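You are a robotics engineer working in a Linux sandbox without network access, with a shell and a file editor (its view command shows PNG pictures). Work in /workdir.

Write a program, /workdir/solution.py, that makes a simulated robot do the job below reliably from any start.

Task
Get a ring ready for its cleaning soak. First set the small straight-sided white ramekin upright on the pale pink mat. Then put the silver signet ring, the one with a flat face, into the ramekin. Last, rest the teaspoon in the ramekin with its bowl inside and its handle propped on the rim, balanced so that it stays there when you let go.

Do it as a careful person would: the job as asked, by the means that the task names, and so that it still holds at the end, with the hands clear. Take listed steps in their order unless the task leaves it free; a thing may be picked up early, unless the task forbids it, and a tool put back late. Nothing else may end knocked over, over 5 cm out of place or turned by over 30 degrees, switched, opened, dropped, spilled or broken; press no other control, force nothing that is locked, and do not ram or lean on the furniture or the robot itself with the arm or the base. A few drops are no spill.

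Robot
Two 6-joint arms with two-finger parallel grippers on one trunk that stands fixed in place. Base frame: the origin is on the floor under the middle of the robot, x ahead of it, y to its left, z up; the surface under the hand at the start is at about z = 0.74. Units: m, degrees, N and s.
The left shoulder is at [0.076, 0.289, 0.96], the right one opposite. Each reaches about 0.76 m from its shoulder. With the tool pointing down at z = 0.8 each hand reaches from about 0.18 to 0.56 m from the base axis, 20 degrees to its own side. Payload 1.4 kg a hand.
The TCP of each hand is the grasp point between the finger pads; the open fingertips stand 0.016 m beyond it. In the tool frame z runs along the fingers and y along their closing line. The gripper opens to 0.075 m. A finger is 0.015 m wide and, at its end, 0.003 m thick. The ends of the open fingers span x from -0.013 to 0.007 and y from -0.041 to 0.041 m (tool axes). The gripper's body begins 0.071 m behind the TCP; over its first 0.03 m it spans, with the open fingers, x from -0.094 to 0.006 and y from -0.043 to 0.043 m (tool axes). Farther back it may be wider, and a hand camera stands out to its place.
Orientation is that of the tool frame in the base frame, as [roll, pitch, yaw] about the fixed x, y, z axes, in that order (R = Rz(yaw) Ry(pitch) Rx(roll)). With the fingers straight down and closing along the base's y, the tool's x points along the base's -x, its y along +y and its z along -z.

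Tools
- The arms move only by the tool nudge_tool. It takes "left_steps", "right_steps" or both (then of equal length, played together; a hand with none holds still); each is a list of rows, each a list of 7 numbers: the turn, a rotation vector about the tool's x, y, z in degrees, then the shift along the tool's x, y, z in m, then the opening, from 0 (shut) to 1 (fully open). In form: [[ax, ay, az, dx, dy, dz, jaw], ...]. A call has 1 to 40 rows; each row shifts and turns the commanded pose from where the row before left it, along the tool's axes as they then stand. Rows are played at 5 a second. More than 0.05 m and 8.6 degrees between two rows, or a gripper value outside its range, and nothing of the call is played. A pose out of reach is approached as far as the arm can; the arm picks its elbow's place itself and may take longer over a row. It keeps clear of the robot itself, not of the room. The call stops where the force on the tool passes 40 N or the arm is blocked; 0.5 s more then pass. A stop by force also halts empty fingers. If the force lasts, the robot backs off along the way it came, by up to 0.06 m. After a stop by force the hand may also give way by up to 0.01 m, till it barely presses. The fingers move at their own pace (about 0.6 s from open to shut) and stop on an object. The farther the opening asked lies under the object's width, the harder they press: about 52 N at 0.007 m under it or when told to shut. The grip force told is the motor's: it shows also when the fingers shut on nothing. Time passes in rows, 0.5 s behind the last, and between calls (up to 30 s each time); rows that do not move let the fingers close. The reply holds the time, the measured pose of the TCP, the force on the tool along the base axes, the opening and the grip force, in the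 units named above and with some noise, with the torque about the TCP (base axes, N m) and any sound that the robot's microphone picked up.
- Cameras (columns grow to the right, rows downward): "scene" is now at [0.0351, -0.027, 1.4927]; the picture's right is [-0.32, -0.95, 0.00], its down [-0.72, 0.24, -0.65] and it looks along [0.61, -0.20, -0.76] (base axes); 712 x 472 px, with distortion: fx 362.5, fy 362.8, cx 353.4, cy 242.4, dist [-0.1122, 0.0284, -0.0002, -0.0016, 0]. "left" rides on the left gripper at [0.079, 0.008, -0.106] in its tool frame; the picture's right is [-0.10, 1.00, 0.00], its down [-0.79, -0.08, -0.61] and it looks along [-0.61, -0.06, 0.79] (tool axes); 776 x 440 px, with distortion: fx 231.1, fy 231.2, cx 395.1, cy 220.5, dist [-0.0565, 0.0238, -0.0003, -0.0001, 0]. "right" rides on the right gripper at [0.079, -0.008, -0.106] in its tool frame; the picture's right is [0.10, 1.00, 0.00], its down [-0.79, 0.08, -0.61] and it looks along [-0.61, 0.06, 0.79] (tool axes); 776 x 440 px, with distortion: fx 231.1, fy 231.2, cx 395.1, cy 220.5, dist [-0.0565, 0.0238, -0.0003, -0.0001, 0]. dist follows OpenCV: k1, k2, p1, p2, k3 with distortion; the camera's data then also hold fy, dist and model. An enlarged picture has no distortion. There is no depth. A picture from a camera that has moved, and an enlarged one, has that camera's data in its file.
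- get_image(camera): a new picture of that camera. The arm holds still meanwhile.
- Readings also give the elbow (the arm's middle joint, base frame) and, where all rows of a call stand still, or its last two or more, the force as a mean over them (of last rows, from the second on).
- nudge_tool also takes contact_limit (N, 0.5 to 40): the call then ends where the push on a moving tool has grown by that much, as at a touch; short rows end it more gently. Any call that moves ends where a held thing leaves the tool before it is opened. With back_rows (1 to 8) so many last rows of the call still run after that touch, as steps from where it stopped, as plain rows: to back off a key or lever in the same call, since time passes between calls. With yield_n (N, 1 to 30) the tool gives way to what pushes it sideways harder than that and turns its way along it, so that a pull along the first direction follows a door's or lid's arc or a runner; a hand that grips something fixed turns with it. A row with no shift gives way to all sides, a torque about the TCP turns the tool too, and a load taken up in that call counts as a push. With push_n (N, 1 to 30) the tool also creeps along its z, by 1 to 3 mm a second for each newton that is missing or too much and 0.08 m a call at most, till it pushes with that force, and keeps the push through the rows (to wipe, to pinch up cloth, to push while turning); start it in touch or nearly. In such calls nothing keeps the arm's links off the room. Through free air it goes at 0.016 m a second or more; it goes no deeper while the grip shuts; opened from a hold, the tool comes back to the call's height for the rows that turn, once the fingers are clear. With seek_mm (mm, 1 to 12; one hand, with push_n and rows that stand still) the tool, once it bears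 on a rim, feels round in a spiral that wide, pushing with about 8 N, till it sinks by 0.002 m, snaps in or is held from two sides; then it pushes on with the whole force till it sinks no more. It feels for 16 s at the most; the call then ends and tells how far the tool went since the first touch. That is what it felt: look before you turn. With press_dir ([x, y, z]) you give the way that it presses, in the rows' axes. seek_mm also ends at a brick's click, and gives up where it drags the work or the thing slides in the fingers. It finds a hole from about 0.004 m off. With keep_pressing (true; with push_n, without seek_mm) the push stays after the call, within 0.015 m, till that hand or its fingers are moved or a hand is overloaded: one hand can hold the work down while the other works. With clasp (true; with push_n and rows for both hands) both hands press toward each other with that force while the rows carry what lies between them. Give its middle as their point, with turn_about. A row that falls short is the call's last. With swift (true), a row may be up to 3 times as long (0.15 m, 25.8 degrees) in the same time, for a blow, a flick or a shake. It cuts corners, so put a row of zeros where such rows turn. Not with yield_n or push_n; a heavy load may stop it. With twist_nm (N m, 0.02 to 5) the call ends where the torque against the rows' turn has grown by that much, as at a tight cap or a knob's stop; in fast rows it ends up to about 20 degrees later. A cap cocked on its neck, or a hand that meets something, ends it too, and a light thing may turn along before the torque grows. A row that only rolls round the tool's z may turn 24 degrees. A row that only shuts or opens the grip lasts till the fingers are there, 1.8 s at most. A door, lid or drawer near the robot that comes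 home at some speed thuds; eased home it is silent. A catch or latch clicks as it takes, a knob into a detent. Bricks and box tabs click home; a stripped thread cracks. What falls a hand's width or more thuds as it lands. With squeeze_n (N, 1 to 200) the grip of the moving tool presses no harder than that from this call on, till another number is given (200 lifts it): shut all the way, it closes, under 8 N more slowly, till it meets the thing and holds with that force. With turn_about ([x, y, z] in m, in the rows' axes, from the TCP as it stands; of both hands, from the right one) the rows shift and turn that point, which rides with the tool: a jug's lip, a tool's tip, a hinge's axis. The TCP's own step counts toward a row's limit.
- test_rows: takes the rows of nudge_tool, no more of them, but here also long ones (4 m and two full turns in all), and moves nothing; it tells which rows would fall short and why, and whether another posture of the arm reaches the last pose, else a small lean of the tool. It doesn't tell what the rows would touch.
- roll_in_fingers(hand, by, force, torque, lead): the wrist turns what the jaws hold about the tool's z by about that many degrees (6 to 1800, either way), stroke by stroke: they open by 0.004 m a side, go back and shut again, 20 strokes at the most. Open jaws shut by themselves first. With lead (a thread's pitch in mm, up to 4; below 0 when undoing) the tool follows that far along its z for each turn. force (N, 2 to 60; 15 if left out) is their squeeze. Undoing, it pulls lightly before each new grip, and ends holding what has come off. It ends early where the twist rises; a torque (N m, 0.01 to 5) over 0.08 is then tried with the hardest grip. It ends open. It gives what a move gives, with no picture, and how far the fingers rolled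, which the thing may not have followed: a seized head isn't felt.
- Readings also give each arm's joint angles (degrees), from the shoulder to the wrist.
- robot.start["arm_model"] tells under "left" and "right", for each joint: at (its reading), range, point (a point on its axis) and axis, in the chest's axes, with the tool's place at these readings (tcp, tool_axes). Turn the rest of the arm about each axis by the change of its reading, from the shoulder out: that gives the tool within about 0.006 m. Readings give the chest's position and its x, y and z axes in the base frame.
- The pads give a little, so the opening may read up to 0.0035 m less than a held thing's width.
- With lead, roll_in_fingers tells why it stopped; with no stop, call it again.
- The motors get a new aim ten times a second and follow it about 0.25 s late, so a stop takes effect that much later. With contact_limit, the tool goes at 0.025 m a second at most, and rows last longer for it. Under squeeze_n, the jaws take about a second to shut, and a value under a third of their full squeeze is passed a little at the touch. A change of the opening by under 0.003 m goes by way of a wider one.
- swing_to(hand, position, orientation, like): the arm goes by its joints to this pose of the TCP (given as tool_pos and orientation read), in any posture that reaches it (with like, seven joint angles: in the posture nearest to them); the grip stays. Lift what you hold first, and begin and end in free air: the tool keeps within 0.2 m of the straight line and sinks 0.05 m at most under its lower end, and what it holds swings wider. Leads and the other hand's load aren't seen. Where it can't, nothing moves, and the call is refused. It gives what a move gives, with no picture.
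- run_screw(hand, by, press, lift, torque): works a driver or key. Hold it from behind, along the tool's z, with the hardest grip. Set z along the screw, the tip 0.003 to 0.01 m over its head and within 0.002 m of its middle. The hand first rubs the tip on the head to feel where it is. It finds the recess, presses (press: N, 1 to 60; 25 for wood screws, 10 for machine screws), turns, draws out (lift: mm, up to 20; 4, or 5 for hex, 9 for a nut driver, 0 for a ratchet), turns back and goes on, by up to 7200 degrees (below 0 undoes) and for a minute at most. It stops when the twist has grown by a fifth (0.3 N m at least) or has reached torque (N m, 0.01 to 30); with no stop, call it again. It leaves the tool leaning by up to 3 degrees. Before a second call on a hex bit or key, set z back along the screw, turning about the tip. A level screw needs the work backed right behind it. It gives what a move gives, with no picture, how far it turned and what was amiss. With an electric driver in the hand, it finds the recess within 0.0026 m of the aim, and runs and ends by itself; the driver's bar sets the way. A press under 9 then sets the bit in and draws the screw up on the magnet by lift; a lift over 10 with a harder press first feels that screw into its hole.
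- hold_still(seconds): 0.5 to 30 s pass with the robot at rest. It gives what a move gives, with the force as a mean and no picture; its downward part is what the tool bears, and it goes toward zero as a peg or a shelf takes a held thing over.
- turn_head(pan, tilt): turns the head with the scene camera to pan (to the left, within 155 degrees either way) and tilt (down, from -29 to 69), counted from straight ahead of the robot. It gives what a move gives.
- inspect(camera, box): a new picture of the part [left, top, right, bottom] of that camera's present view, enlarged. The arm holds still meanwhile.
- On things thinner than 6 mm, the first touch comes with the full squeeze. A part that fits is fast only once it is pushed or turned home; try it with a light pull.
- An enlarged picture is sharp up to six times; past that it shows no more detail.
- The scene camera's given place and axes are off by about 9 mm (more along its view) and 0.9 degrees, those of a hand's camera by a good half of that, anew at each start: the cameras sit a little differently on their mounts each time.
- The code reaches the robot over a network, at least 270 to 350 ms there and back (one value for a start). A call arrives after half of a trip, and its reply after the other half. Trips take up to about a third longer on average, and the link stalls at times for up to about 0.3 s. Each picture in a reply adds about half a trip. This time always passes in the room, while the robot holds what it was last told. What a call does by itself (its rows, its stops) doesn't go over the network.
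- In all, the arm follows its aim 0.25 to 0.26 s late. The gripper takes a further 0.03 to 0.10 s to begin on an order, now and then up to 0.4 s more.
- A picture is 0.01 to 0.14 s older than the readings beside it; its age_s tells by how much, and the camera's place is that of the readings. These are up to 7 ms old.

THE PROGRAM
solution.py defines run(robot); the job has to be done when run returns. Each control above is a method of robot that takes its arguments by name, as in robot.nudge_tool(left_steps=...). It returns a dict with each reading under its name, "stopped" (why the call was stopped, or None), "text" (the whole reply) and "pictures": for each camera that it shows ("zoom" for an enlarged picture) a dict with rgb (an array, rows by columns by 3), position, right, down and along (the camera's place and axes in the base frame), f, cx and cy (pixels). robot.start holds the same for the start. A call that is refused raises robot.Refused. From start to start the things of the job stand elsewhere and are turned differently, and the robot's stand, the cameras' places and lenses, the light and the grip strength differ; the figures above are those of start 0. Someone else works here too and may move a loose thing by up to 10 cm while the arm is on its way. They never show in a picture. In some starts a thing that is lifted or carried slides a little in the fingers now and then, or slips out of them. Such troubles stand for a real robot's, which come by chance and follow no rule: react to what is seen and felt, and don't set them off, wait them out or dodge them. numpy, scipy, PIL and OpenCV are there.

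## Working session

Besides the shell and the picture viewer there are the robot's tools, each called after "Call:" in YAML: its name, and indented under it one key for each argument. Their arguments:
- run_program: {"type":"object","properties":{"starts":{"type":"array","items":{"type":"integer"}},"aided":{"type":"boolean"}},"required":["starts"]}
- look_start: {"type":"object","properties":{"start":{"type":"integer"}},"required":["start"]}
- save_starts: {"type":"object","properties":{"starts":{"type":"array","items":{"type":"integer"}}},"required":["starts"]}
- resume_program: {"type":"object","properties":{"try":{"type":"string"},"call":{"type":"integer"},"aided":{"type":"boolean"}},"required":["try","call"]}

Start 0 reads:
time: 0.0
left_tool_pos: [0.3201, 0.0904, 0.9715]
left_orientation: [-179.4, 0.1, 179.9]
left_ft_force: [-0.4, 0.2, 0.2]
left_ft_torque: [0.0, 0.04, 0.03]
left_gripper_width: 0.075
left_grip_force: 0.1
left_joint angles: [34.4, 21.2, 0.0, 81.2, 77.1, 89.5, 34.2]
left_elbow: [0.1559, 0.2342, 1.2084]
right_tool_pos: [0.2959, -0.1557, 0.9704]
right_orientation: [179.5, 0.3, 179.9]
right_ft_force: [1.1, 0.2, -0.7]
right_ft_torque: [0.01, 0.01, 0.02]
right_gripper_width: 0.0749
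right_grip_force: 0.1
right_joint angles: [27.1, 8.9, 0.0, 97.1, 73.5, 89.6, 27.2]
right_elbow: [0.1157, -0.2703, 1.2211]
chest position: [-0.0001, 0.0001, 0.9599]
chest axes: [[1.0, 0.0004, 0.0], [-0.0004, 1.0, 0.0], [0.0, 0.0, 1.0]]
head pan, tilt: [-18.5, 49.8]
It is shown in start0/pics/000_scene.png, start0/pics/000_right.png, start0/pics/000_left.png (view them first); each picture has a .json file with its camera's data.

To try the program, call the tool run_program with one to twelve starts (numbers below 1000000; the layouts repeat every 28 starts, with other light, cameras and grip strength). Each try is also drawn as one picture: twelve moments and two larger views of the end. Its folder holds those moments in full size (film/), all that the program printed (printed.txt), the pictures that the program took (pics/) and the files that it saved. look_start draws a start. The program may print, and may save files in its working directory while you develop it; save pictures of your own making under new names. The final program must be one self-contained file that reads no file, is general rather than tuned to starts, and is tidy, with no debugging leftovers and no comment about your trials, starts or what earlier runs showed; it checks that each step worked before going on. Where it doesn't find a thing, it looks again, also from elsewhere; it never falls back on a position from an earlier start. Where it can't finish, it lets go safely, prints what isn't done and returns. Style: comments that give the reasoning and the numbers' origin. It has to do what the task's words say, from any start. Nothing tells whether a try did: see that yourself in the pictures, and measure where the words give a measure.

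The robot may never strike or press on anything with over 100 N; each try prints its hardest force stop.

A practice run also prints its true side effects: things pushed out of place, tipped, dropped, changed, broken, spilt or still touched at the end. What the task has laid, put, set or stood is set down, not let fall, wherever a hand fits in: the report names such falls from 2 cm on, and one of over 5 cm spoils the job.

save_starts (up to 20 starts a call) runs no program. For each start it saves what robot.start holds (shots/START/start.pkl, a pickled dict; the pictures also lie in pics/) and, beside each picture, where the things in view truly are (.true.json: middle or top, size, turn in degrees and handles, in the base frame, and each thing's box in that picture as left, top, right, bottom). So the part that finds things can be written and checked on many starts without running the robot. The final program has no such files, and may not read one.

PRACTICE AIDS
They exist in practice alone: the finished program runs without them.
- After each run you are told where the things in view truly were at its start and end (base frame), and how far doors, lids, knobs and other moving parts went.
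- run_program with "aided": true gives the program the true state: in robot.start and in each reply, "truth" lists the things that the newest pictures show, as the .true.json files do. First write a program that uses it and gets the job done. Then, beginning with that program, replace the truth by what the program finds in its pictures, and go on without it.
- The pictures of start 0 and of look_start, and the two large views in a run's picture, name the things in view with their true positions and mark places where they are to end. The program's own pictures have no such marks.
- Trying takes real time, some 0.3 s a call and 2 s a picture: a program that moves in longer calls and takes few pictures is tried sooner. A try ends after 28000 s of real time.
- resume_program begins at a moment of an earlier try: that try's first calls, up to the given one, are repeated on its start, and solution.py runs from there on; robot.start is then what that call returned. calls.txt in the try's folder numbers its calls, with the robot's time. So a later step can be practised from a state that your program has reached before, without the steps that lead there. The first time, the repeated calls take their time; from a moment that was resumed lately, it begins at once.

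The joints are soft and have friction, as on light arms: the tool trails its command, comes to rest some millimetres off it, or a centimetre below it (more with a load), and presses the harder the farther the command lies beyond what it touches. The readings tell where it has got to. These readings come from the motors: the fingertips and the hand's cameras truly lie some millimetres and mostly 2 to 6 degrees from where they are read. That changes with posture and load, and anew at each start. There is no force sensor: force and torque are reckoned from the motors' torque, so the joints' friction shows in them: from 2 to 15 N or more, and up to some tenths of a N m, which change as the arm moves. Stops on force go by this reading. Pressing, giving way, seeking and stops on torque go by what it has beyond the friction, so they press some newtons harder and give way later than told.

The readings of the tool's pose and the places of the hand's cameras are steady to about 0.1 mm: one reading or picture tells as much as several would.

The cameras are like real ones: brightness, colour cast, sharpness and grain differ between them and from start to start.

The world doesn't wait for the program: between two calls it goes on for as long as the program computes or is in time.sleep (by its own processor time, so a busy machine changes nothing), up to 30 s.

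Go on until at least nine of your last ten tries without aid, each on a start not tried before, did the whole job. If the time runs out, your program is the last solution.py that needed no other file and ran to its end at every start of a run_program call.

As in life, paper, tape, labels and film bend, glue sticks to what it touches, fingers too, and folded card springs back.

```bash
cd /workdir; ls -laR . | head -50; cat start0/pics/*.json; nproc; free -g; python3 -c "import cv2, scipy, numpy; print(cv2.__version__, scipy.__version__, numpy.__version__)"
```

```text
.:
total 16
drwxr-xr-x  4 agent agent 4096 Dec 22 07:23 .
drwxr-xr-x 22 root  root  4096 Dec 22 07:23 ..
drwxr-xr-x  2 agent agent 4096 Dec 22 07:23 pics
drwxr-xr-x  3 agent agent 4096 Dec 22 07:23 start0

./pics:
total 8
drwxr-xr-x 2 agent agent 4096 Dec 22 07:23 .
drwxr-xr-x 4 agent agent 4096 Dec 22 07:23 ..

./start0:
total 12
drwxr-xr-x 3 agent agent 4096 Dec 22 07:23 .
drwxr-xr-x 4 agent agent 4096 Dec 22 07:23 ..
drwxr-xr-x 2 agent agent 4096 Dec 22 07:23 pics

./start0/pics:
total 1316
drwxr-xr-x 2 agent agent   4096 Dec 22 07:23 .
drwxr-xr-x 3 agent agent   4096 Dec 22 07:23 ..
-rw-r--r-- 1 agent agent    277 Jan  1  1970 000_left.json
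-rw-r--r-- 1 agent agent 410571 Jan  1  1970 000_left.png
-rw-r--r-- 1 agent agent    278 Jan  1  1970 000_right.json
-rw-r--r-- 1 agent agent 442786 Jan  1  1970 000_right.png
-rw-r--r-- 1 agent agent    279 Jan  1  1970 000_scene.json
-rw-r--r-- 1 agent agent 464711 Jan  1  1970 000_scene.png
{"position": [0.2402, 0.0996, 1.0769], "right": [0.0985, 0.995, -0.0111], "down": [0.7869, -0.0711, 0.6131], "along": [0.6092, -0.0692, -0.79], "f": 231.1, "cx": 395.1, "cy": 220.5, "fy": 231.2, "dist": [-0.0565, 0.0238, -0.0003, -0.0001, 0], "model": "radial", "age_s": 0.038}{"position": [0.2158, -0.1643, 1.0766], "right": [-0.0973, 0.9953, 0.0078], "down": [0.7851, 0.0719, 0.6151], "along": [0.6117, 0.066, -0.7884], "f": 231.1, "cx": 395.1, "cy": 220.5, "fy": 231.2, "dist": [-0.0565, 0.0238, -0.0003, -0.0001, 0], "model": "radial", "age_s": 0.029}{"position": [0.0351, -0.027, 1.4927], "right": [-0.3165, -0.9486, 0.0], "down": [-0.7245, 0.2417, -0.6456], "along": [0.6124, -0.2043, -0.7637], "f": 362.5, "cx": 353.4, "cy": 242.4, "fy": 362.8, "dist": [-0.1122, 0.0284, -0.0002, -0.0016, 0], "model": "radial", "age_s": 0.044}2
               total        used        free      shared  buff/cache   available
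Mem:               3           0           3           0           0           3
Swap:              0           0           0
4.12.0 1.16.1 2.3.5
```

View /workdir/start0/pics/000_scene.png

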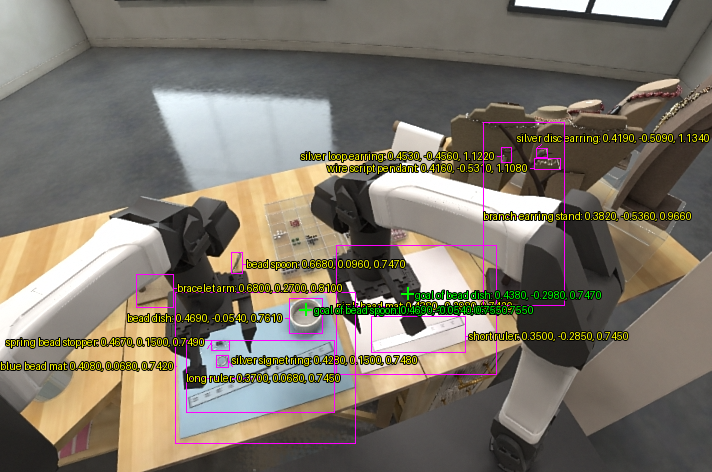

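View /workdir/start0/pics/000_right.png

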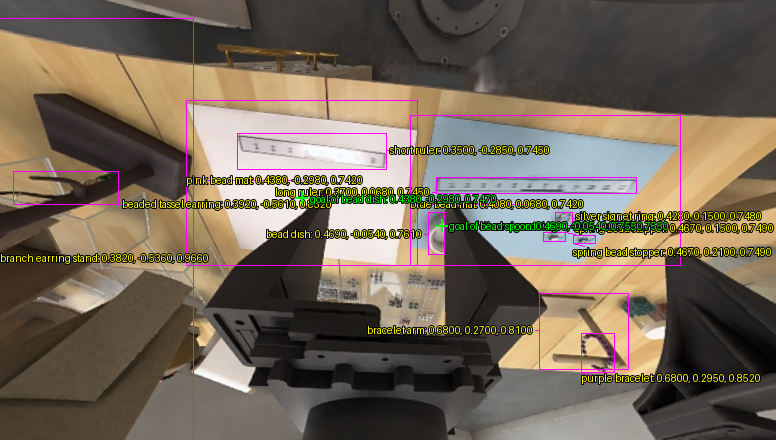

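View /workdir/start0/pics/000_left.png

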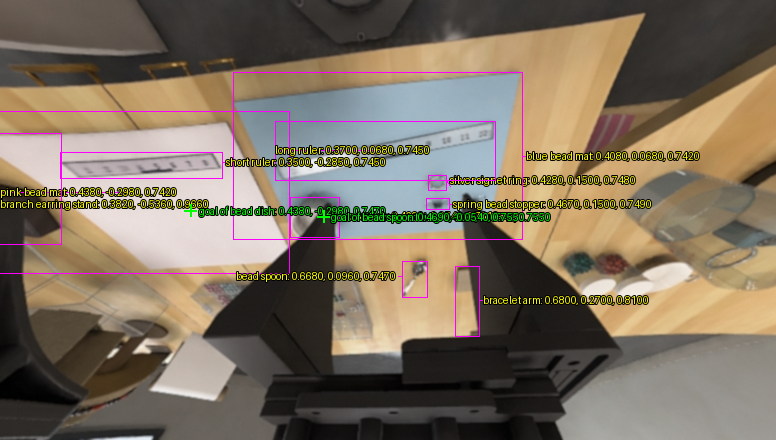

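Call:
save_starts:
  starts: [0,1,2,3,4,5,6,7,8,9,10,11,12,13,14,15,16,17,18,19]

```text
shots/0: start.pkl, pics/000_scene.true.json, pics/000_right.true.json, pics/000_left.true.json
shots/1: start.pkl, pics/000_scene.true.json, pics/000_right.true.json, pics/000_left.true.json
shots/2: start.pkl, pics/000_scene.true.json, pics/000_right.true.json, pics/000_left.true.json
shots/3: start.pkl, pics/000_scene.true.json, pics/000_right.true.json, pics/000_left.true.json
shots/4: start.pkl, pics/000_scene.true.json, pics/000_right.true.json, pics/000_left.true.json
shots/5: start.pkl, pics/000_scene.true.json, pics/000_right.true.json, pics/000_left.true.json
shots/6: start.pkl, pics/000_scene.true.json, pics/000_right.true.json, pics/000_left.true.json
shots/7: start.pkl, pics/000_scene.true.json, pics/000_right.true.json, pics/000_left.true.json
shots/8: start.pkl, pics/000_scene.true.json, pics/000_right.true.json, pics/000_left.true.json
shots/9: start.pkl, pics/000_scene.true.json, pics/000_right.true.json, pics/000_left.true.json
shots/10: start.pkl, pics/000_scene.true.json, pics/000_right.true.json, pics/000_left.true.json
shots/11: start.pkl, pics/000_scene.true.json, pics/000_right.true.json, pics/000_left.true.json
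shots/12: start.pkl, pics/000_scene.true.json, pics/000_right.true.json, pics/000_left.true.json
shots/13: start.pkl, pics/000_scene.true.json, pics/000_right.true.json, pics/000_left.true.json
shots/14: start.pkl, pics/000_scene.true.json, pics/000_right.true.json, pics/000_left.true.json
shots/15: start.pkl, pics/000_scene.true.json, pics/000_right.true.json, pics/000_left.true.json
shots/16: start.pkl, pics/000_scene.true.json, pics/000_right.true.json, pics/000_left.true.json
shots/17: start.pkl, pics/000_scene.true.json, pics/000_right.true.json, pics/000_left.true.json
shots/18: start.pkl, pics/000_scene.true.json, pics/000_right.true.json, pics/000_left.true.json
shots/19: start.pkl, pics/000_scene.true.json, pics/000_right.true.json, pics/000_left.true.json
```

Call:
save_starts:
  starts: [20,21,22,23,24,25,26,27]

```text
shots/20: start.pkl, pics/000_scene.true.json, pics/000_right.true.json, pics/000_left.true.json
shots/21: start.pkl, pics/000_scene.true.json, pics/000_right.true.json, pics/000_left.true.json
shots/22: start.pkl, pics/000_scene.true.json, pics/000_right.true.json, pics/000_left.true.json
shots/23: start.pkl, pics/000_scene.true.json, pics/000_right.true.json, pics/000_left.true.json
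shots/24: start.pkl, pics/000_scene.true.json, pics/000_right.true.json, pics/000_left.true.json
shots/25: start.pkl, pics/000_scene.true.json, pics/000_right.true.json, pics/000_left.true.json
shots/26: start.pkl, pics/000_scene.true.json, pics/000_right.true.json, pics/000_left.true.json
shots/27: start.pkl, pics/000_scene.true.json, pics/000_right.true.json, pics/000_left.true.json
```

```bash
cd /workdir; ls shots/0 shots/0/pics; cat shots/0/pics/000_scene.true.json; echo; python3 -c "
import pickle
s=pickle.load(open('shots/0/start.pkl','rb'))
for k,v in s.items():
    if k=='pictures':
        for c,p in v.items(): print(c,{a:(b if a!='rgb' else b.shape) for a,b in p.items()})
    else: print(k,':',v)
"
```

```text
shots/0:
pics
start.pkl

shots/0/pics:
000_left.json
000_left.png
000_left.true.json
000_right.json
000_right.png
000_right.true.json
000_scene.json
000_scene.png
000_scene.true.json
{"time_s": 0.0, "things": [{"name": "bead dish", "centre": [0.469, -0.054, 0.761], "size": [0.075, 0.073, 0.035], "yaw": 84.0, "tilt": 0, "foot_top_z": [0.744, 0.779], "box": [289, 298, 322, 333]}, {"name": "pink bead mat", "centre": [0.438, -0.298, 0.742], "size": [0.325, 0.275, 0.004], "yaw": 89.0, "tilt": 0, "foot_top_z": [0.74, 0.744], "box": [336, 245, 496, 374]}, {"name": "silver signet ring", "centre": [0.428, 0.15, 0.748], "size": [0.029, 0.028, 0.009], "yaw": -99.0, "tilt": 0, "foot_top_z": [0.743, 0.752], "box": [216, 355, 228, 367]}, {"name": "bead spoon", "centre": [0.668, 0.096, 0.747], "size": [0.14, 0.029, 0.014], "yaw": 158.0, "tilt": 0, "foot_top_z": [0.74, 0.754], "handles": [[0.686, 0.089, 0.747]], "box": [231, 252, 242, 273]}, {"name": "long ruler", "centre": [0.37, 0.068, 0.745], "size": [0.319, 0.024, 0.002], "yaw": 95.0, "tilt": 0, "foot_top_z": [0.744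, 0.746], "box": [186, 340, 334, 412]}, {"name": "blue bead mat", "centre": [0.408, 0.068, 0.742], "size": [0.36, 0.245, 0.004], "yaw": 89.0, "tilt": 0, "foot_top_z": [0.74, 0.744], "box": [175, 292, 355, 443]}, {"name": "short ruler", "centre": [0.35, -0.285, 0.745], "size": [0.222, 0.024, 0.002], "yaw": 88.0, "tilt": 0, "foot_top_z": [0.744, 0.746], "box": [371, 316, 465, 352]}, {"name": "spring bead stopper", "centre": [0.467, 0.15, 0.749], "size": [0.036, 0.016, 0.01], "yaw": 90.0, "tilt": 0, "foot_top_z": [0.744, 0.754], "box": [211, 340, 229, 350]}, {"name": "spring bead stopper", "centre": [0.467, 0.21, 0.749], "size": [0.036, 0.016, 0.01], "yaw": 90.0, "tilt": 0, "foot_top_z": [0.744, 0.754]}, {"name": "silver loop earring", "centre": [0.453, -0.456, 1.122], "size": [0.007, 0.016, 0.037], "yaw": 90.0, "tilt": 0, "foot_top_z": [1.103, 1.14], "box": [501, 147, 511, 162]}, {"name": "silver disc earring", "centre": [0.419, -0.509, 1.134], "size": [0.012, 0.022, 0.027], "yaw": 90.0, "tilt": 0, "foot_top_z": [1.121, 1.148], "box": [536, 148, 547, 157]}, {"name": "wire script pendant", "centre": [0.416, -0.531, 1.108], "size": [0.037, 0.044, 0.02], "yaw": 90.0, "tilt": 0, "foot_top_z": [1.098, 1.118], "box": [534, 158, 560, 169]}, {"name": "purple bracelet", "centre": [0.68, 0.295, 0.852], "size": [0.009, 0.076, 0.074], "yaw": 90.0, "tilt": 0, "foot_top_z": [0.815, 0.889]}, {"name": "beaded tassel earring", "centre": [0.392, -0.561, 0.832], "size": [0.022, 0.028, 0.098], "yaw": 90.0, "tilt": 0, "foot_top_z": [0.783, 0.881]}, {"name": "branch earring stand", "centre": [0.382, -0.536, 0.966], "size": [0.235, 0.16, 0.453], "yaw": 90.0, "tilt": 0, "foot_top_z": [0.74, 1.193], "box": [483, 122, 564, 305]}, {"name": "bracelet arm", "centre": [0.68, 0.27, 0.81], "size": [0.15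, 0.08, 0.14], "yaw": 90.0, "tilt": 0, "foot_top_z": [0.74, 0.88], "box": [136, 274, 173, 307]}]}
stopped : None
text : time: 0.0
left_tool_pos: [0.3201, 0.0904, 0.9715]
left_orientation: [-179.4, 0.1, 179.9]
left_ft_force: [-0.4, 0.2, 0.2]
left_ft_torque: [0.0, 0.04, 0.03]
left_gripper_width: 0.075
left_grip_force: 0.1
left_joint angles: [34.4, 21.2, 0.0, 81.2, 77.1, 89.5, 34.2]
left_elbow: [0.1559, 0.2342, 1.2084]
right_tool_pos: [0.2959, -0.1557, 0.9704]
right_orientation: [179.5, 0.3, 179.9]
right_ft_force: [1.1, 0.2, -0.7]
right_ft_torque: [0.01, 0.01, 0.02]
right_gripper_width: 0.0749
right_grip_force: 0.1
right_joint angles: [27.1, 8.9, 0.0, 97.1, 73.5, 89.6, 27.2]
right_elbow: [0.1157, -0.2703, 1.2211]
chest position: [-0.0001, 0.0001, 0.9599]
chest axes: [[1.0, 0.0004, 0.0], [-0.0004, 1.0, 0.0], [0.0, 0.0, 1.0]]
head pan, tilt: [-18.5, 49.8]
time : 0.0
left_tool_pos : [0.3201, 0.0904, 0.9715]
left_orientation : [-179.4, 0.1, 179.9]
left_ft_force : [-0.4, 0.2, 0.2]
left_ft_torque : [0.0, 0.04, 0.03]
left_gripper_width : 0.075
left_grip_force : 0.1
left_joint angles : [34.4, 21.2, 0.0, 81.2, 77.1, 89.5, 34.2]
left_elbow : [0.1559, 0.2342, 1.2084]
right_tool_pos : [0.2959, -0.1557, 0.9704]
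right_orientation : [179.5, 0.3, 179.9]
right_ft_force : [1.1, 0.2, -0.7]
right_ft_torque : [0.01, 0.01, 0.02]
right_gripper_width : 0.0749
right_grip_force : 0.1
right_joint angles : [27.1, 8.9, 0.0, 97.1, 73.5, 89.6, 27.2]
right_elbow : [0.1157, -0.2703, 1.2211]
chest position : [-0.0001, 0.0001, 0.9599]
chest axes : [[1.0, 0.0004, 0.0], [-0.0004, 1.0, 0.0], [0.0, 0.0, 1.0]]
head pan, tilt : [-18.5, 49.8]
scene {'position': array([ 0.0351, -0.027 ,  1.4927]), 'right': array([-0.3165, -0.9486,  0.    ]), 'down': array([-0.7245,  0.2417, -0.6456]), 'along': array([ 0.6124, -0.2043, -0.7637]), 'f': 362.5, 'cx': 353.4, 'cy': 242.4, 'fy': 362.8, 'dist': array([-0.1122,  0.0284, -0.0002, -0.0016,  0.    ]), 'model': 'radial', 'age_s': 0.044, 'rgb': (472, 712, 3)}
right {'position': array([ 0.2158, -0.1643,  1.0766]), 'right': array([-0.0973,  0.9953,  0.0078]), 'down': array([0.7851, 0.0719, 0.6151]), 'along': array([ 0.6117,  0.066 , -0.7884]), 'f': 231.1, 'cx': 395.1, 'cy': 220.5, 'fy': 231.2, 'dist': array([-0.0565,  0.0238, -0.0003, -0.0001,  0.    ]), 'model': 'radial', 'age_s': 0.029, 'rgb': (440, 776, 3)}
left {'position': array([0.2402, 0.0996, 1.0769]), 'right': array([ 0.0985,  0.995 , -0.0111]), 'down': array([ 0.7869, -0.0711,  0.6131]), 'along': array([ 0.6092, -0.0692, -0.79  ]), 'f': 231.1, 'cx': 395.1, 'cy': 220.5, 'fy': 231.2, 'dist': array([-0.0565,  0.0238, -0.0003, -0.0001,  0.    ]), 'model': 'radial', 'age_s': 0.038, 'rgb': (440, 776, 3)}
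arm_model : {'left': {'at': [34.38, 21.25, 0.0, 81.25, 77.1, 89.55, 34.21], 'range': [[-148.0, 173.0], [-88.0, 118.0], [0.0, 0.0], [2.0, 175.0], [-88.0, 88.0], [2.0, 178.0], [-118.0, 118.0]], 'point': [[0.06, 0.3, -0.0409], [0.0765, 0.2887, 0.0], [0.0765, 0.2887, 0.0], [0.1555, 0.2347, 0.2461], [0.3636, 0.0923, 0.2516], [0.3966, 0.0697, 0.1779], [0.3641, 0.0916, 0.1423]], 'axis': [[0.0, 0.0, -1.0], [0.5646, 0.8253, 0.0], [0.0, 0.0, 0.0], [0.5646, 0.8253, 0.0], [0.5646, 0.8253, 0.0], [0.8253, -0.5646, 0.007], [-0.0013, 0.0104, 0.9999]], 'slides': [False, False, False, False, False, False, False], 'tcp': [0.3203, 0.0904, 0.0113], 'tool_axes': [[-1.0, 0.003, -0.0014], [0.003, 0.9999, -0.0104], [0.0013, -0.0104, -0.9999]]}, 'right': {'at': [27.06, 8.91, 0.0, 97.08, 73.55, 89.64, 27.18], 'range': [[-148.0, 173.0], [-88.0, 118.0], [0.0, 0.0], [2.0, 175.0], [-88.0, 88.0], [2.0, 178.0], [-118.0, 118.0]], 'point': [[0.06, -0.3, -0.0409], [0.0778, -0.2909, 0.0], [0.0778, -0.2909, 0.0], [0.1142, -0.2723, 0.2608], [0.3387, -0.1576, 0.251], [0.3744, -0.1394, 0.1773], [0.3394, -0.157, 0.1417]], 'axis': [[0.0, 0.0, 1.0], [-0.4549, 0.8906, 0.0], [0.0, 0.0, 0.0], [-0.4549, 0.8906, 0.0], [-0.4549, 0.8906, 0.0], [-0.8905, -0.4549, -0.0081], [0.0044, 0.0092, -0.9999]], 'slides': [False, False, False, False, False, False, False], 'tcp': [0.296, -0.1557, 0.0105], 'tool_axes': [[-1.0, 0.0021, -0.0044], [0.0021, 1.0, 0.0092], [0.0044, 0.0092, -0.9999]]}}
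```

```bash
cd /workdir; cat > tools_truth.py <<'E'
import json,glob,pickle
def things(s):
    d={}
    for c in ['scene','left','right']:
        for t in json.load(open(f'shots/{s}/pics/000_{c}.true.json'))['things']:
            d.setdefault((t['name'],tuple(t['centre'])),t)
    return list(d.values())
if __name__=='__main__':
  for s in range(28):
    st=pickle.load(open(f'shots/{s}/start.pkl','rb'))
    print('==',s,st['left_tool_pos'],st['right_tool_pos'],st['head pan, tilt'],st['chest position'])
    T=things(s)
    for n in ['bead dish','pink bead mat','silver signet ring','bead spoon']:
        for t in T:
            if t['name']==n: print('   ',n,t['centre'],t['size'],t['yaw'],t['tilt'],t.get('handles',''))
E
python3 tools_truth.py
```

```text
== 0 [0.3201, 0.0904, 0.9715] [0.2959, -0.1557, 0.9704] [-18.5, 49.8] [-0.0001, 0.0001, 0.9599]
    bead dish [0.469, -0.054, 0.761] [0.075, 0.073, 0.035] 84.0 0 
    pink bead mat [0.438, -0.298, 0.742] [0.325, 0.275, 0.004] 89.0 0 
    silver signet ring [0.428, 0.15, 0.748] [0.029, 0.028, 0.009] -99.0 0 
    bead spoon [0.668, 0.096, 0.747] [0.14, 0.029, 0.014] 158.0 0 [[0.686, 0.089, 0.747]]
== 1 [0.3119, 0.2438, 0.9703] [0.2667, -0.0542, 0.9705] [-3.0, 67.2] [-0.0, -0.0001, 0.9599]
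    bead dish [0.384, 0.099, 0.761] [0.075, 0.073, 0.035] -41.0 0 
    pink bead mat [0.388, -0.198, 0.742] [0.325, 0.275, 0.004] 89.0 0 
    silver signet ring [0.441, 0.195, 0.748] [0.029, 0.028, 0.009] -146.0 0 
    bead spoon [0.568, 0.166, 0.747] [0.14, 0.029, 0.014] -10.0 0 [[0.549, 0.169, 0.747]]
== 2 [0.2642, 0.0727, 0.9706] [0.3039, -0.1396, 0.9934] [-9.9, 67.2] [0.0001, -0.0001, 0.9599]
    bead dish [0.427, -0.029, 0.761] [0.075, 0.073, 0.035] 173.0 0 
    pink bead mat [0.388, -0.248, 0.742] [0.325, 0.275, 0.004] 89.0 0 
    silver signet ring [0.438, 0.044, 0.748] [0.029, 0.028, 0.009] -180.0 0 
    bead spoon [0.645, 0.119, 0.747] [0.14, 0.029, 0.014] -123.0 0 [[0.656, 0.135, 0.747]]
== 3 [0.2963, 0.1501, 0.9706] [0.3197, -0.0971, 0.9706] [-11.9, 59.8] [0.0001, -0.0002, 0.9601]
    bead dish [0.343, 0.054, 0.763] [0.075, 0.073, 0.035] -61.0 2 
    pink bead mat [0.388, -0.248, 0.742] [0.325, 0.275, 0.004] 89.0 0 
    silver signet ring [0.385, 0.119, 0.748] [0.029, 0.028, 0.009] -108.0 0 
    bead spoon [0.591, 0.106, 0.747] [0.14, 0.029, 0.014] -15.0 0 [[0.572, 0.111, 0.747]]
== 4 [0.3079, 0.1266, 0.9711] [0.3068, -0.1328, 0.9706] [-31.6, 67.7] [-0.0, 0.0001, 0.96]
    bead dish [0.422, -0.005, 0.761] [0.075, 0.073, 0.035] 104.0 0 
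    pink bead mat [0.388, -0.248, 0.742] [0.325, 0.275, 0.004] 89.0 0 
    silver signet ring [0.458, 0.078, 0.748] [0.029, 0.028, 0.009] -104.0 0 
    bead spoon [0.605, 0.121, 0.747] [0.14, 0.029, 0.014] -90.0 0 [[0.605, 0.141, 0.747]]
== 5 [0.3074, 0.1265, 0.9707] [0.3334, -0.2102, 0.9706] [-10.2, 61.4] [-0.0002, 0.0001, 0.9602]
    bead dish [0.46, -0.035, 0.761] [0.075, 0.073, 0.035] -166.0 0 
    pink bead mat [0.438, -0.298, 0.742] [0.325, 0.275, 0.004] 88.0 0 
    silver signet ring [0.423, 0.105, 0.748] [0.029, 0.028, 0.009] 56.0 0 
    bead spoon [0.659, 0.081, 0.747] [0.14, 0.029, 0.014] -81.0 0 [[0.656, 0.1, 0.747]]
== 6 [0.2891, 0.3341, 0.9907] [0.2723, 0.0248, 0.9706] [34.0, 68.8] [-0.0001, 0.0, 0.96]
    bead dish [0.219, 0.201, 0.763] [0.075, 0.073, 0.035] 152.0 3 
    pink bead mat [0.414, 0.064, 0.742] [0.325, 0.275, 0.004] 133.0 0 
    silver signet ring [0.224, 0.336, 0.748] [0.029, 0.028, 0.009] -143.0 0 
    bead spoon [0.342, 0.564, 0.747] [0.14, 0.029, 0.014] -137.0 0 [[0.356, 0.577, 0.747]]
== 7 [0.2659, 0.0566, 1.0128] [0.2999, -0.1462, 0.9705] [-24.5, 65.5] [-0.0002, -0.0, 0.96]
    bead dish [0.407, -0.024, 0.761] [0.075, 0.073, 0.035] 169.0 0 
    pink bead mat [0.388, -0.298, 0.742] [0.325, 0.275, 0.004] 88.0 0 
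    silver signet ring [0.44, 0.053, 0.748] [0.029, 0.028, 0.009] 156.0 0 
    bead spoon [0.626, 0.082, 0.747] [0.14, 0.029, 0.014] -60.0 0 [[0.616, 0.099, 0.747]]
== 8 [0.3569, 0.2677, 0.9705] [0.2667, -0.0591, 0.9707] [-17.9, 66.8] [0.0, 0.0, 0.96]
    bead dish [0.341, 0.13, 0.763] [0.075, 0.073, 0.035] -70.0 2 
    pink bead mat [0.388, -0.198, 0.742] [0.325, 0.275, 0.004] 88.0 0 
    silver signet ring [0.376, 0.075, 0.748] [0.029, 0.028, 0.009] 91.0 0 
    bead spoon [0.556, 0.164, 0.747] [0.14, 0.029, 0.014] -118.0 0 [[0.565, 0.181, 0.747]]
== 9 [0.3, 0.1462, 0.9708] [0.2517, -0.103, 1.0179] [-8.9, 55.5] [-0.0001, 0.0001, 0.96]
    bead dish [0.425, -0.019, 0.761] [0.075, 0.073, 0.035] 25.0 0 
    pink bead mat [0.388, -0.248, 0.742] [0.325, 0.275, 0.004] 89.0 0 
    silver signet ring [0.379, 0.1, 0.748] [0.029, 0.028, 0.009] -44.0 0 
    bead spoon [0.588, 0.096, 0.747] [0.14, 0.029, 0.014] 160.0 0 [[0.606, 0.09, 0.747]]
== 10 [0.3019, 0.1454, 0.9703] [0.3067, -0.1288, 0.9706] [-15.1, 67.0] [0.0, -0.0, 0.9601]
    bead dish [0.412, 0.028, 0.761] [0.075, 0.073, 0.035] -141.0 0 
    pink bead mat [0.388, -0.198, 0.742] [0.325, 0.275, 0.004] 89.0 0 
    silver signet ring [0.419, 0.137, 0.748] [0.029, 0.028, 0.009] 8.0 0 
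    bead spoon [0.616, 0.184, 0.747] [0.14, 0.029, 0.014] -52.0 0 [[0.604, 0.2, 0.747]]
== 11 [0.2945, 0.1562, 1.0128] [0.3103, -0.1196, 0.9705] [-27.9, 57.7] [-0.0, -0.0002, 0.9601]
    bead dish [0.343, 0.053, 0.763] [0.075, 0.073, 0.035] 42.0 2 
    pink bead mat [0.388, -0.248, 0.742] [0.325, 0.275, 0.004] 88.0 0 
    silver signet ring [0.439, 0.089, 0.748] [0.029, 0.028, 0.009] -144.0 0 
    bead spoon [0.614, 0.093, 0.747] [0.14, 0.029, 0.014] 11.0 0 [[0.595, 0.089, 0.747]]
== 12 [0.3008, 0.141, 1.0225] [0.2545, -0.096, 1.0014] [-22.9, 59.3] [-0.0001, 0.0001, 0.9598]
    bead dish [0.39, 0.004, 0.761] [0.075, 0.073, 0.035] -136.0 0 
    pink bead mat [0.388, -0.248, 0.742] [0.325, 0.275, 0.004] 89.0 0 
    silver signet ring [0.401, 0.127, 0.748] [0.029, 0.028, 0.009] -78.0 0 
    bead spoon [0.599, 0.124, 0.747] [0.14, 0.029, 0.014] -143.0 0 [[0.614, 0.136, 0.747]]
== 13 [0.3073, 0.1287, 0.971] [0.3129, -0.1141, 0.9712] [0.1, 56.7] [-0.0001, -0.0001, 0.9599]
    bead dish [0.447, 0.034, 0.761] [0.075, 0.073, 0.035] -153.0 0 
    pink bead mat [0.438, -0.198, 0.742] [0.325, 0.275, 0.004] 88.0 0 
    silver signet ring [0.427, 0.121, 0.748] [0.029, 0.028, 0.009] 143.0 0 
    bead spoon [0.602, 0.178, 0.747] [0.14, 0.029, 0.014] -140.0 0 [[0.617, 0.19, 0.747]]
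== 14 [0.299, 0.1522, 0.9704] [0.2647, -0.0686, 0.9706] [3.7, 58.9] [-0.0002, -0.0001, 0.9601]
    bead dish [0.45, 0.126, 0.761] [0.075, 0.073, 0.035] 178.0 0 
    pink bead mat [0.388, -0.198, 0.742] [0.325, 0.275, 0.004] 88.0 0 
    silver signet ring [0.376, 0.095, 0.748] [0.029, 0.028, 0.009] -51.0 0 
    bead spoon [0.575, 0.176, 0.747] [0.14, 0.029, 0.014] 123.0 0 [[0.586, 0.16, 0.747]]
== 15 [0.2957, 0.153, 1.0155] [0.3123, -0.1187, 0.9708] [-30.3, 57.3] [0.0, 0.0, 0.9598]
    bead dish [0.434, -0.014, 0.761] [0.075, 0.073, 0.035] 17.0 0 
    pink bead mat [0.388, -0.248, 0.742] [0.325, 0.275, 0.004] 89.0 0 
    silver signet ring [0.396, 0.126, 0.748] [0.029, 0.028, 0.009] 171.0 0 
    bead spoon [0.567, 0.111, 0.747] [0.14, 0.029, 0.014] 139.0 0 [[0.582, 0.099, 0.747]]
== 16 [0.2965, 0.1527, 0.971] [0.3187, -0.096, 0.9707] [-27.5, 68.8] [-0.0001, -0.0001, 0.9602]
    bead dish [0.333, 0.038, 0.761] [0.075, 0.073, 0.035] -164.0 0 
    pink bead mat [0.338, -0.248, 0.742] [0.325, 0.275, 0.004] 88.0 0 
    silver signet ring [0.377, 0.143, 0.748] [0.029, 0.028, 0.009] 53.0 0 
    bead spoon [0.631, 0.128, 0.747] [0.14, 0.029, 0.014] -155.0 0 [[0.649, 0.136, 0.747]]
== 17 [0.264, 0.0723, 0.9952] [0.2774, -0.1848, 1.0307] [-26.6, 53.5] [0.0, -0.0, 0.96]
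    bead dish [0.412, -0.034, 0.761] [0.075, 0.073, 0.035] -164.0 0 
    pink bead mat [0.388, -0.298, 0.742] [0.325, 0.275, 0.004] 88.0 0 
    silver signet ring [0.374, 0.078, 0.748] [0.029, 0.028, 0.009] 101.0 0 
    bead spoon [0.662, 0.095, 0.747] [0.14, 0.029, 0.014] -171.0 0 [[0.681, 0.098, 0.747]]
== 18 [0.3081, 0.126, 0.9706] [0.3059, -0.1326, 0.9709] [1.0, 68.8] [-0.0, 0.0001, 0.9601]
    bead dish [0.382, 0.02, 0.761] [0.075, 0.073, 0.035] 90.0 0 
    pink bead mat [0.388, -0.198, 0.742] [0.325, 0.275, 0.004] 89.0 0 
    silver signet ring [0.421, 0.092, 0.748] [0.029, 0.028, 0.009] 112.0 0 
    bead spoon [0.628, 0.143, 0.747] [0.14, 0.029, 0.014] -2.0 0 [[0.609, 0.144, 0.747]]
== 19 [0.3044, 0.1355, 0.9707] [0.3075, -0.1247, 0.9702] [-20.5, 65.8] [0.0, -0.0001, 0.9601]
    bead dish [0.355, -0.014, 0.761] [0.075, 0.073, 0.035] -103.0 0 
    pink bead mat [0.338, -0.248, 0.742] [0.325, 0.275, 0.004] 89.0 0 
    silver signet ring [0.407, 0.143, 0.748] [0.029, 0.028, 0.009] 84.0 0 
    bead spoon [0.589, 0.145, 0.747] [0.14, 0.029, 0.014] -130.0 0 [[0.601, 0.16, 0.747]]
== 20 [0.2984, 0.1468, 0.971] [0.2642, -0.0672, 0.9707] [-8.4, 59.7] [0.0001, -0.0001, 0.96]
    bead dish [0.393, 0.029, 0.761] [0.075, 0.073, 0.035] 108.0 0 
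    pink bead mat [0.388, -0.198, 0.742] [0.325, 0.275, 0.004] 88.0 0 
    silver signet ring [0.401, 0.119, 0.748] [0.029, 0.028, 0.009] -66.0 0 
    bead spoon [0.612, 0.219, 0.747] [0.14, 0.029, 0.014] 135.0 0 [[0.626, 0.205, 0.747]]
== 21 [0.3052, 0.1382, 0.9705] [0.3197, -0.095, 0.9709] [-26.5, 60.5] [0.0, -0.0, 0.9601]
    bead dish [0.393, 0.045, 0.763] [0.075, 0.073, 0.035] -17.0 2 
    pink bead mat [0.438, -0.248, 0.742] [0.325, 0.275, 0.004] 89.0 0 
    silver signet ring [0.478, 0.043, 0.748] [0.029, 0.028, 0.009] 165.0 0 
    bead spoon [0.618, 0.135, 0.747] [0.14, 0.029, 0.014] 95.0 0 [[0.62, 0.116, 0.747]]
== 22 [0.3097, 0.1225, 0.9711] [0.3195, -0.0995, 0.9706] [-20.4, 61.7] [0.0001, 0.0, 0.9601]
    bead dish [0.401, 0.014, 0.761] [0.075, 0.073, 0.035] 88.0 0 
    pink bead mat [0.338, -0.248, 0.742] [0.325, 0.275, 0.004] 89.0 0 
    silver signet ring [0.317, 0.164, 0.748] [0.029, 0.028, 0.009] -9.0 0 
    bead spoon [0.544, 0.152, 0.747] [0.14, 0.029, 0.014] 101.0 0 [[0.548, 0.133, 0.747]]
== 23 [0.3211, 0.0884, 0.9715] [0.3337, -0.21, 0.9703] [-21.1, 53.2] [0.0, 0.0, 0.9601]
    bead dish [0.432, -0.08, 0.761] [0.075, 0.073, 0.035] 90.0 0 
    pink bead mat [0.438, -0.298, 0.742] [0.325, 0.275, 0.004] 88.0 0 
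    silver signet ring [0.504, -0.027, 0.748] [0.029, 0.028, 0.009] -46.0 0 
    bead spoon [0.581, 0.221, 0.747] [0.14, 0.029, 0.014] -83.0 0 [[0.579, 0.24, 0.747]]
== 24 [0.3418, 0.1965, 0.9711] [0.265, -0.0666, 0.9702] [-12.4, 64.0] [0.0002, -0.0001, 0.9601]
    bead dish [0.419, 0.051, 0.761] [0.075, 0.073, 0.035] 3.0 0 
    pink bead mat [0.388, -0.198, 0.742] [0.325, 0.275, 0.004] 88.0 0 
    silver signet ring [0.378, 0.16, 0.748] [0.029, 0.028, 0.009] -116.0 0 
    bead spoon [0.577, 0.232, 0.747] [0.14, 0.029, 0.014] 162.0 0 [[0.595, 0.226, 0.747]]
== 25 [0.2951, 0.1554, 1.009] [0.2591, -0.0819, 1.0232] [-20.9, 56.5] [-0.0001, -0.0001, 0.9601]
    bead dish [0.386, 0.056, 0.761] [0.075, 0.073, 0.035] 135.0 0 
    pink bead mat [0.388, -0.198, 0.742] [0.325, 0.275, 0.004] 88.0 0 
    silver signet ring [0.37, 0.194, 0.748] [0.029, 0.028, 0.009] 159.0 0 
    bead spoon [0.578, 0.209, 0.747] [0.14, 0.029, 0.014] -101.0 0 [[0.582, 0.228, 0.747]]
== 26 [0.2898, 0.1649, 1.0292] [0.2561, -0.0912, 1.0052] [-19.2, 63.2] [0.0001, -0.0001, 0.96]
    bead dish [0.343, 0.061, 0.763] [0.075, 0.073, 0.035] -56.0 2 
    pink bead mat [0.368, -0.204, 0.742] [0.325, 0.275, 0.004] 179.0 0 
    silver signet ring [0.448, 0.122, 0.748] [0.029, 0.028, 0.009] 153.0 0 
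    bead spoon [0.658, 0.159, 0.747] [0.14, 0.029, 0.014] 30.0 0 [[0.641, 0.149, 0.747]]
== 27 [0.2983, 0.1522, 0.9744] [0.3184, -0.097, 0.9749] [2.7, 57.6] [0.0, 0.0, 0.9599]
    bead dish [0.32, 0.032, 0.763] [0.075, 0.073, 0.035] -71.0 3 
    pink bead mat [0.388, -0.198, 0.742] [0.325, 0.275, 0.004] 89.0 0 
    silver signet ring [0.411, 0.117, 0.748] [0.029, 0.028, 0.009] 1.0 0 
    bead spoon [0.56, 0.151, 0.747] [0.14, 0.029, 0.014] 156.0 0 [[0.578, 0.143, 0.747]]
```

```bash
cd /workdir; mkdir -p v; python3 -c "
import cv2,numpy as np
for k in range(0,28,6):
    ims=[cv2.imread(f'shots/{s}/pics/000_scene.png') for s in range(k,min(k+6,28))]
    print([i.shape for i in ims])
    ims=[cv2.resize(i,(712,472)) for i in ims]
    while len(ims)<6: ims.append(ims[0]*0)
    cv2.imwrite(f'v/sc{k}.jpg',np.vstack([np.hstack(ims[i:i+2]) for i in (0,2,4)]),[1,92])
"
```

```text
[(472, 712, 3), (472, 712, 3), (472, 712, 3), (472, 712, 3), (472, 712, 3), (472, 712, 3)]
[(472, 712, 3), (472, 712, 3), (472, 712, 3), (472, 712, 3), (472, 712, 3), (472, 712, 3)]
[(472, 712, 3), (472, 712, 3), (472, 712, 3), (472, 712, 3), (472, 712, 3), (472, 712, 3)]
[(472, 712, 3), (472, 712, 3), (472, 712, 3), (472, 712, 3), (472, 712, 3), (472, 712, 3)]
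[(472, 712, 3), (472, 712, 3), (472, 712, 3), (472, 712, 3)]
```

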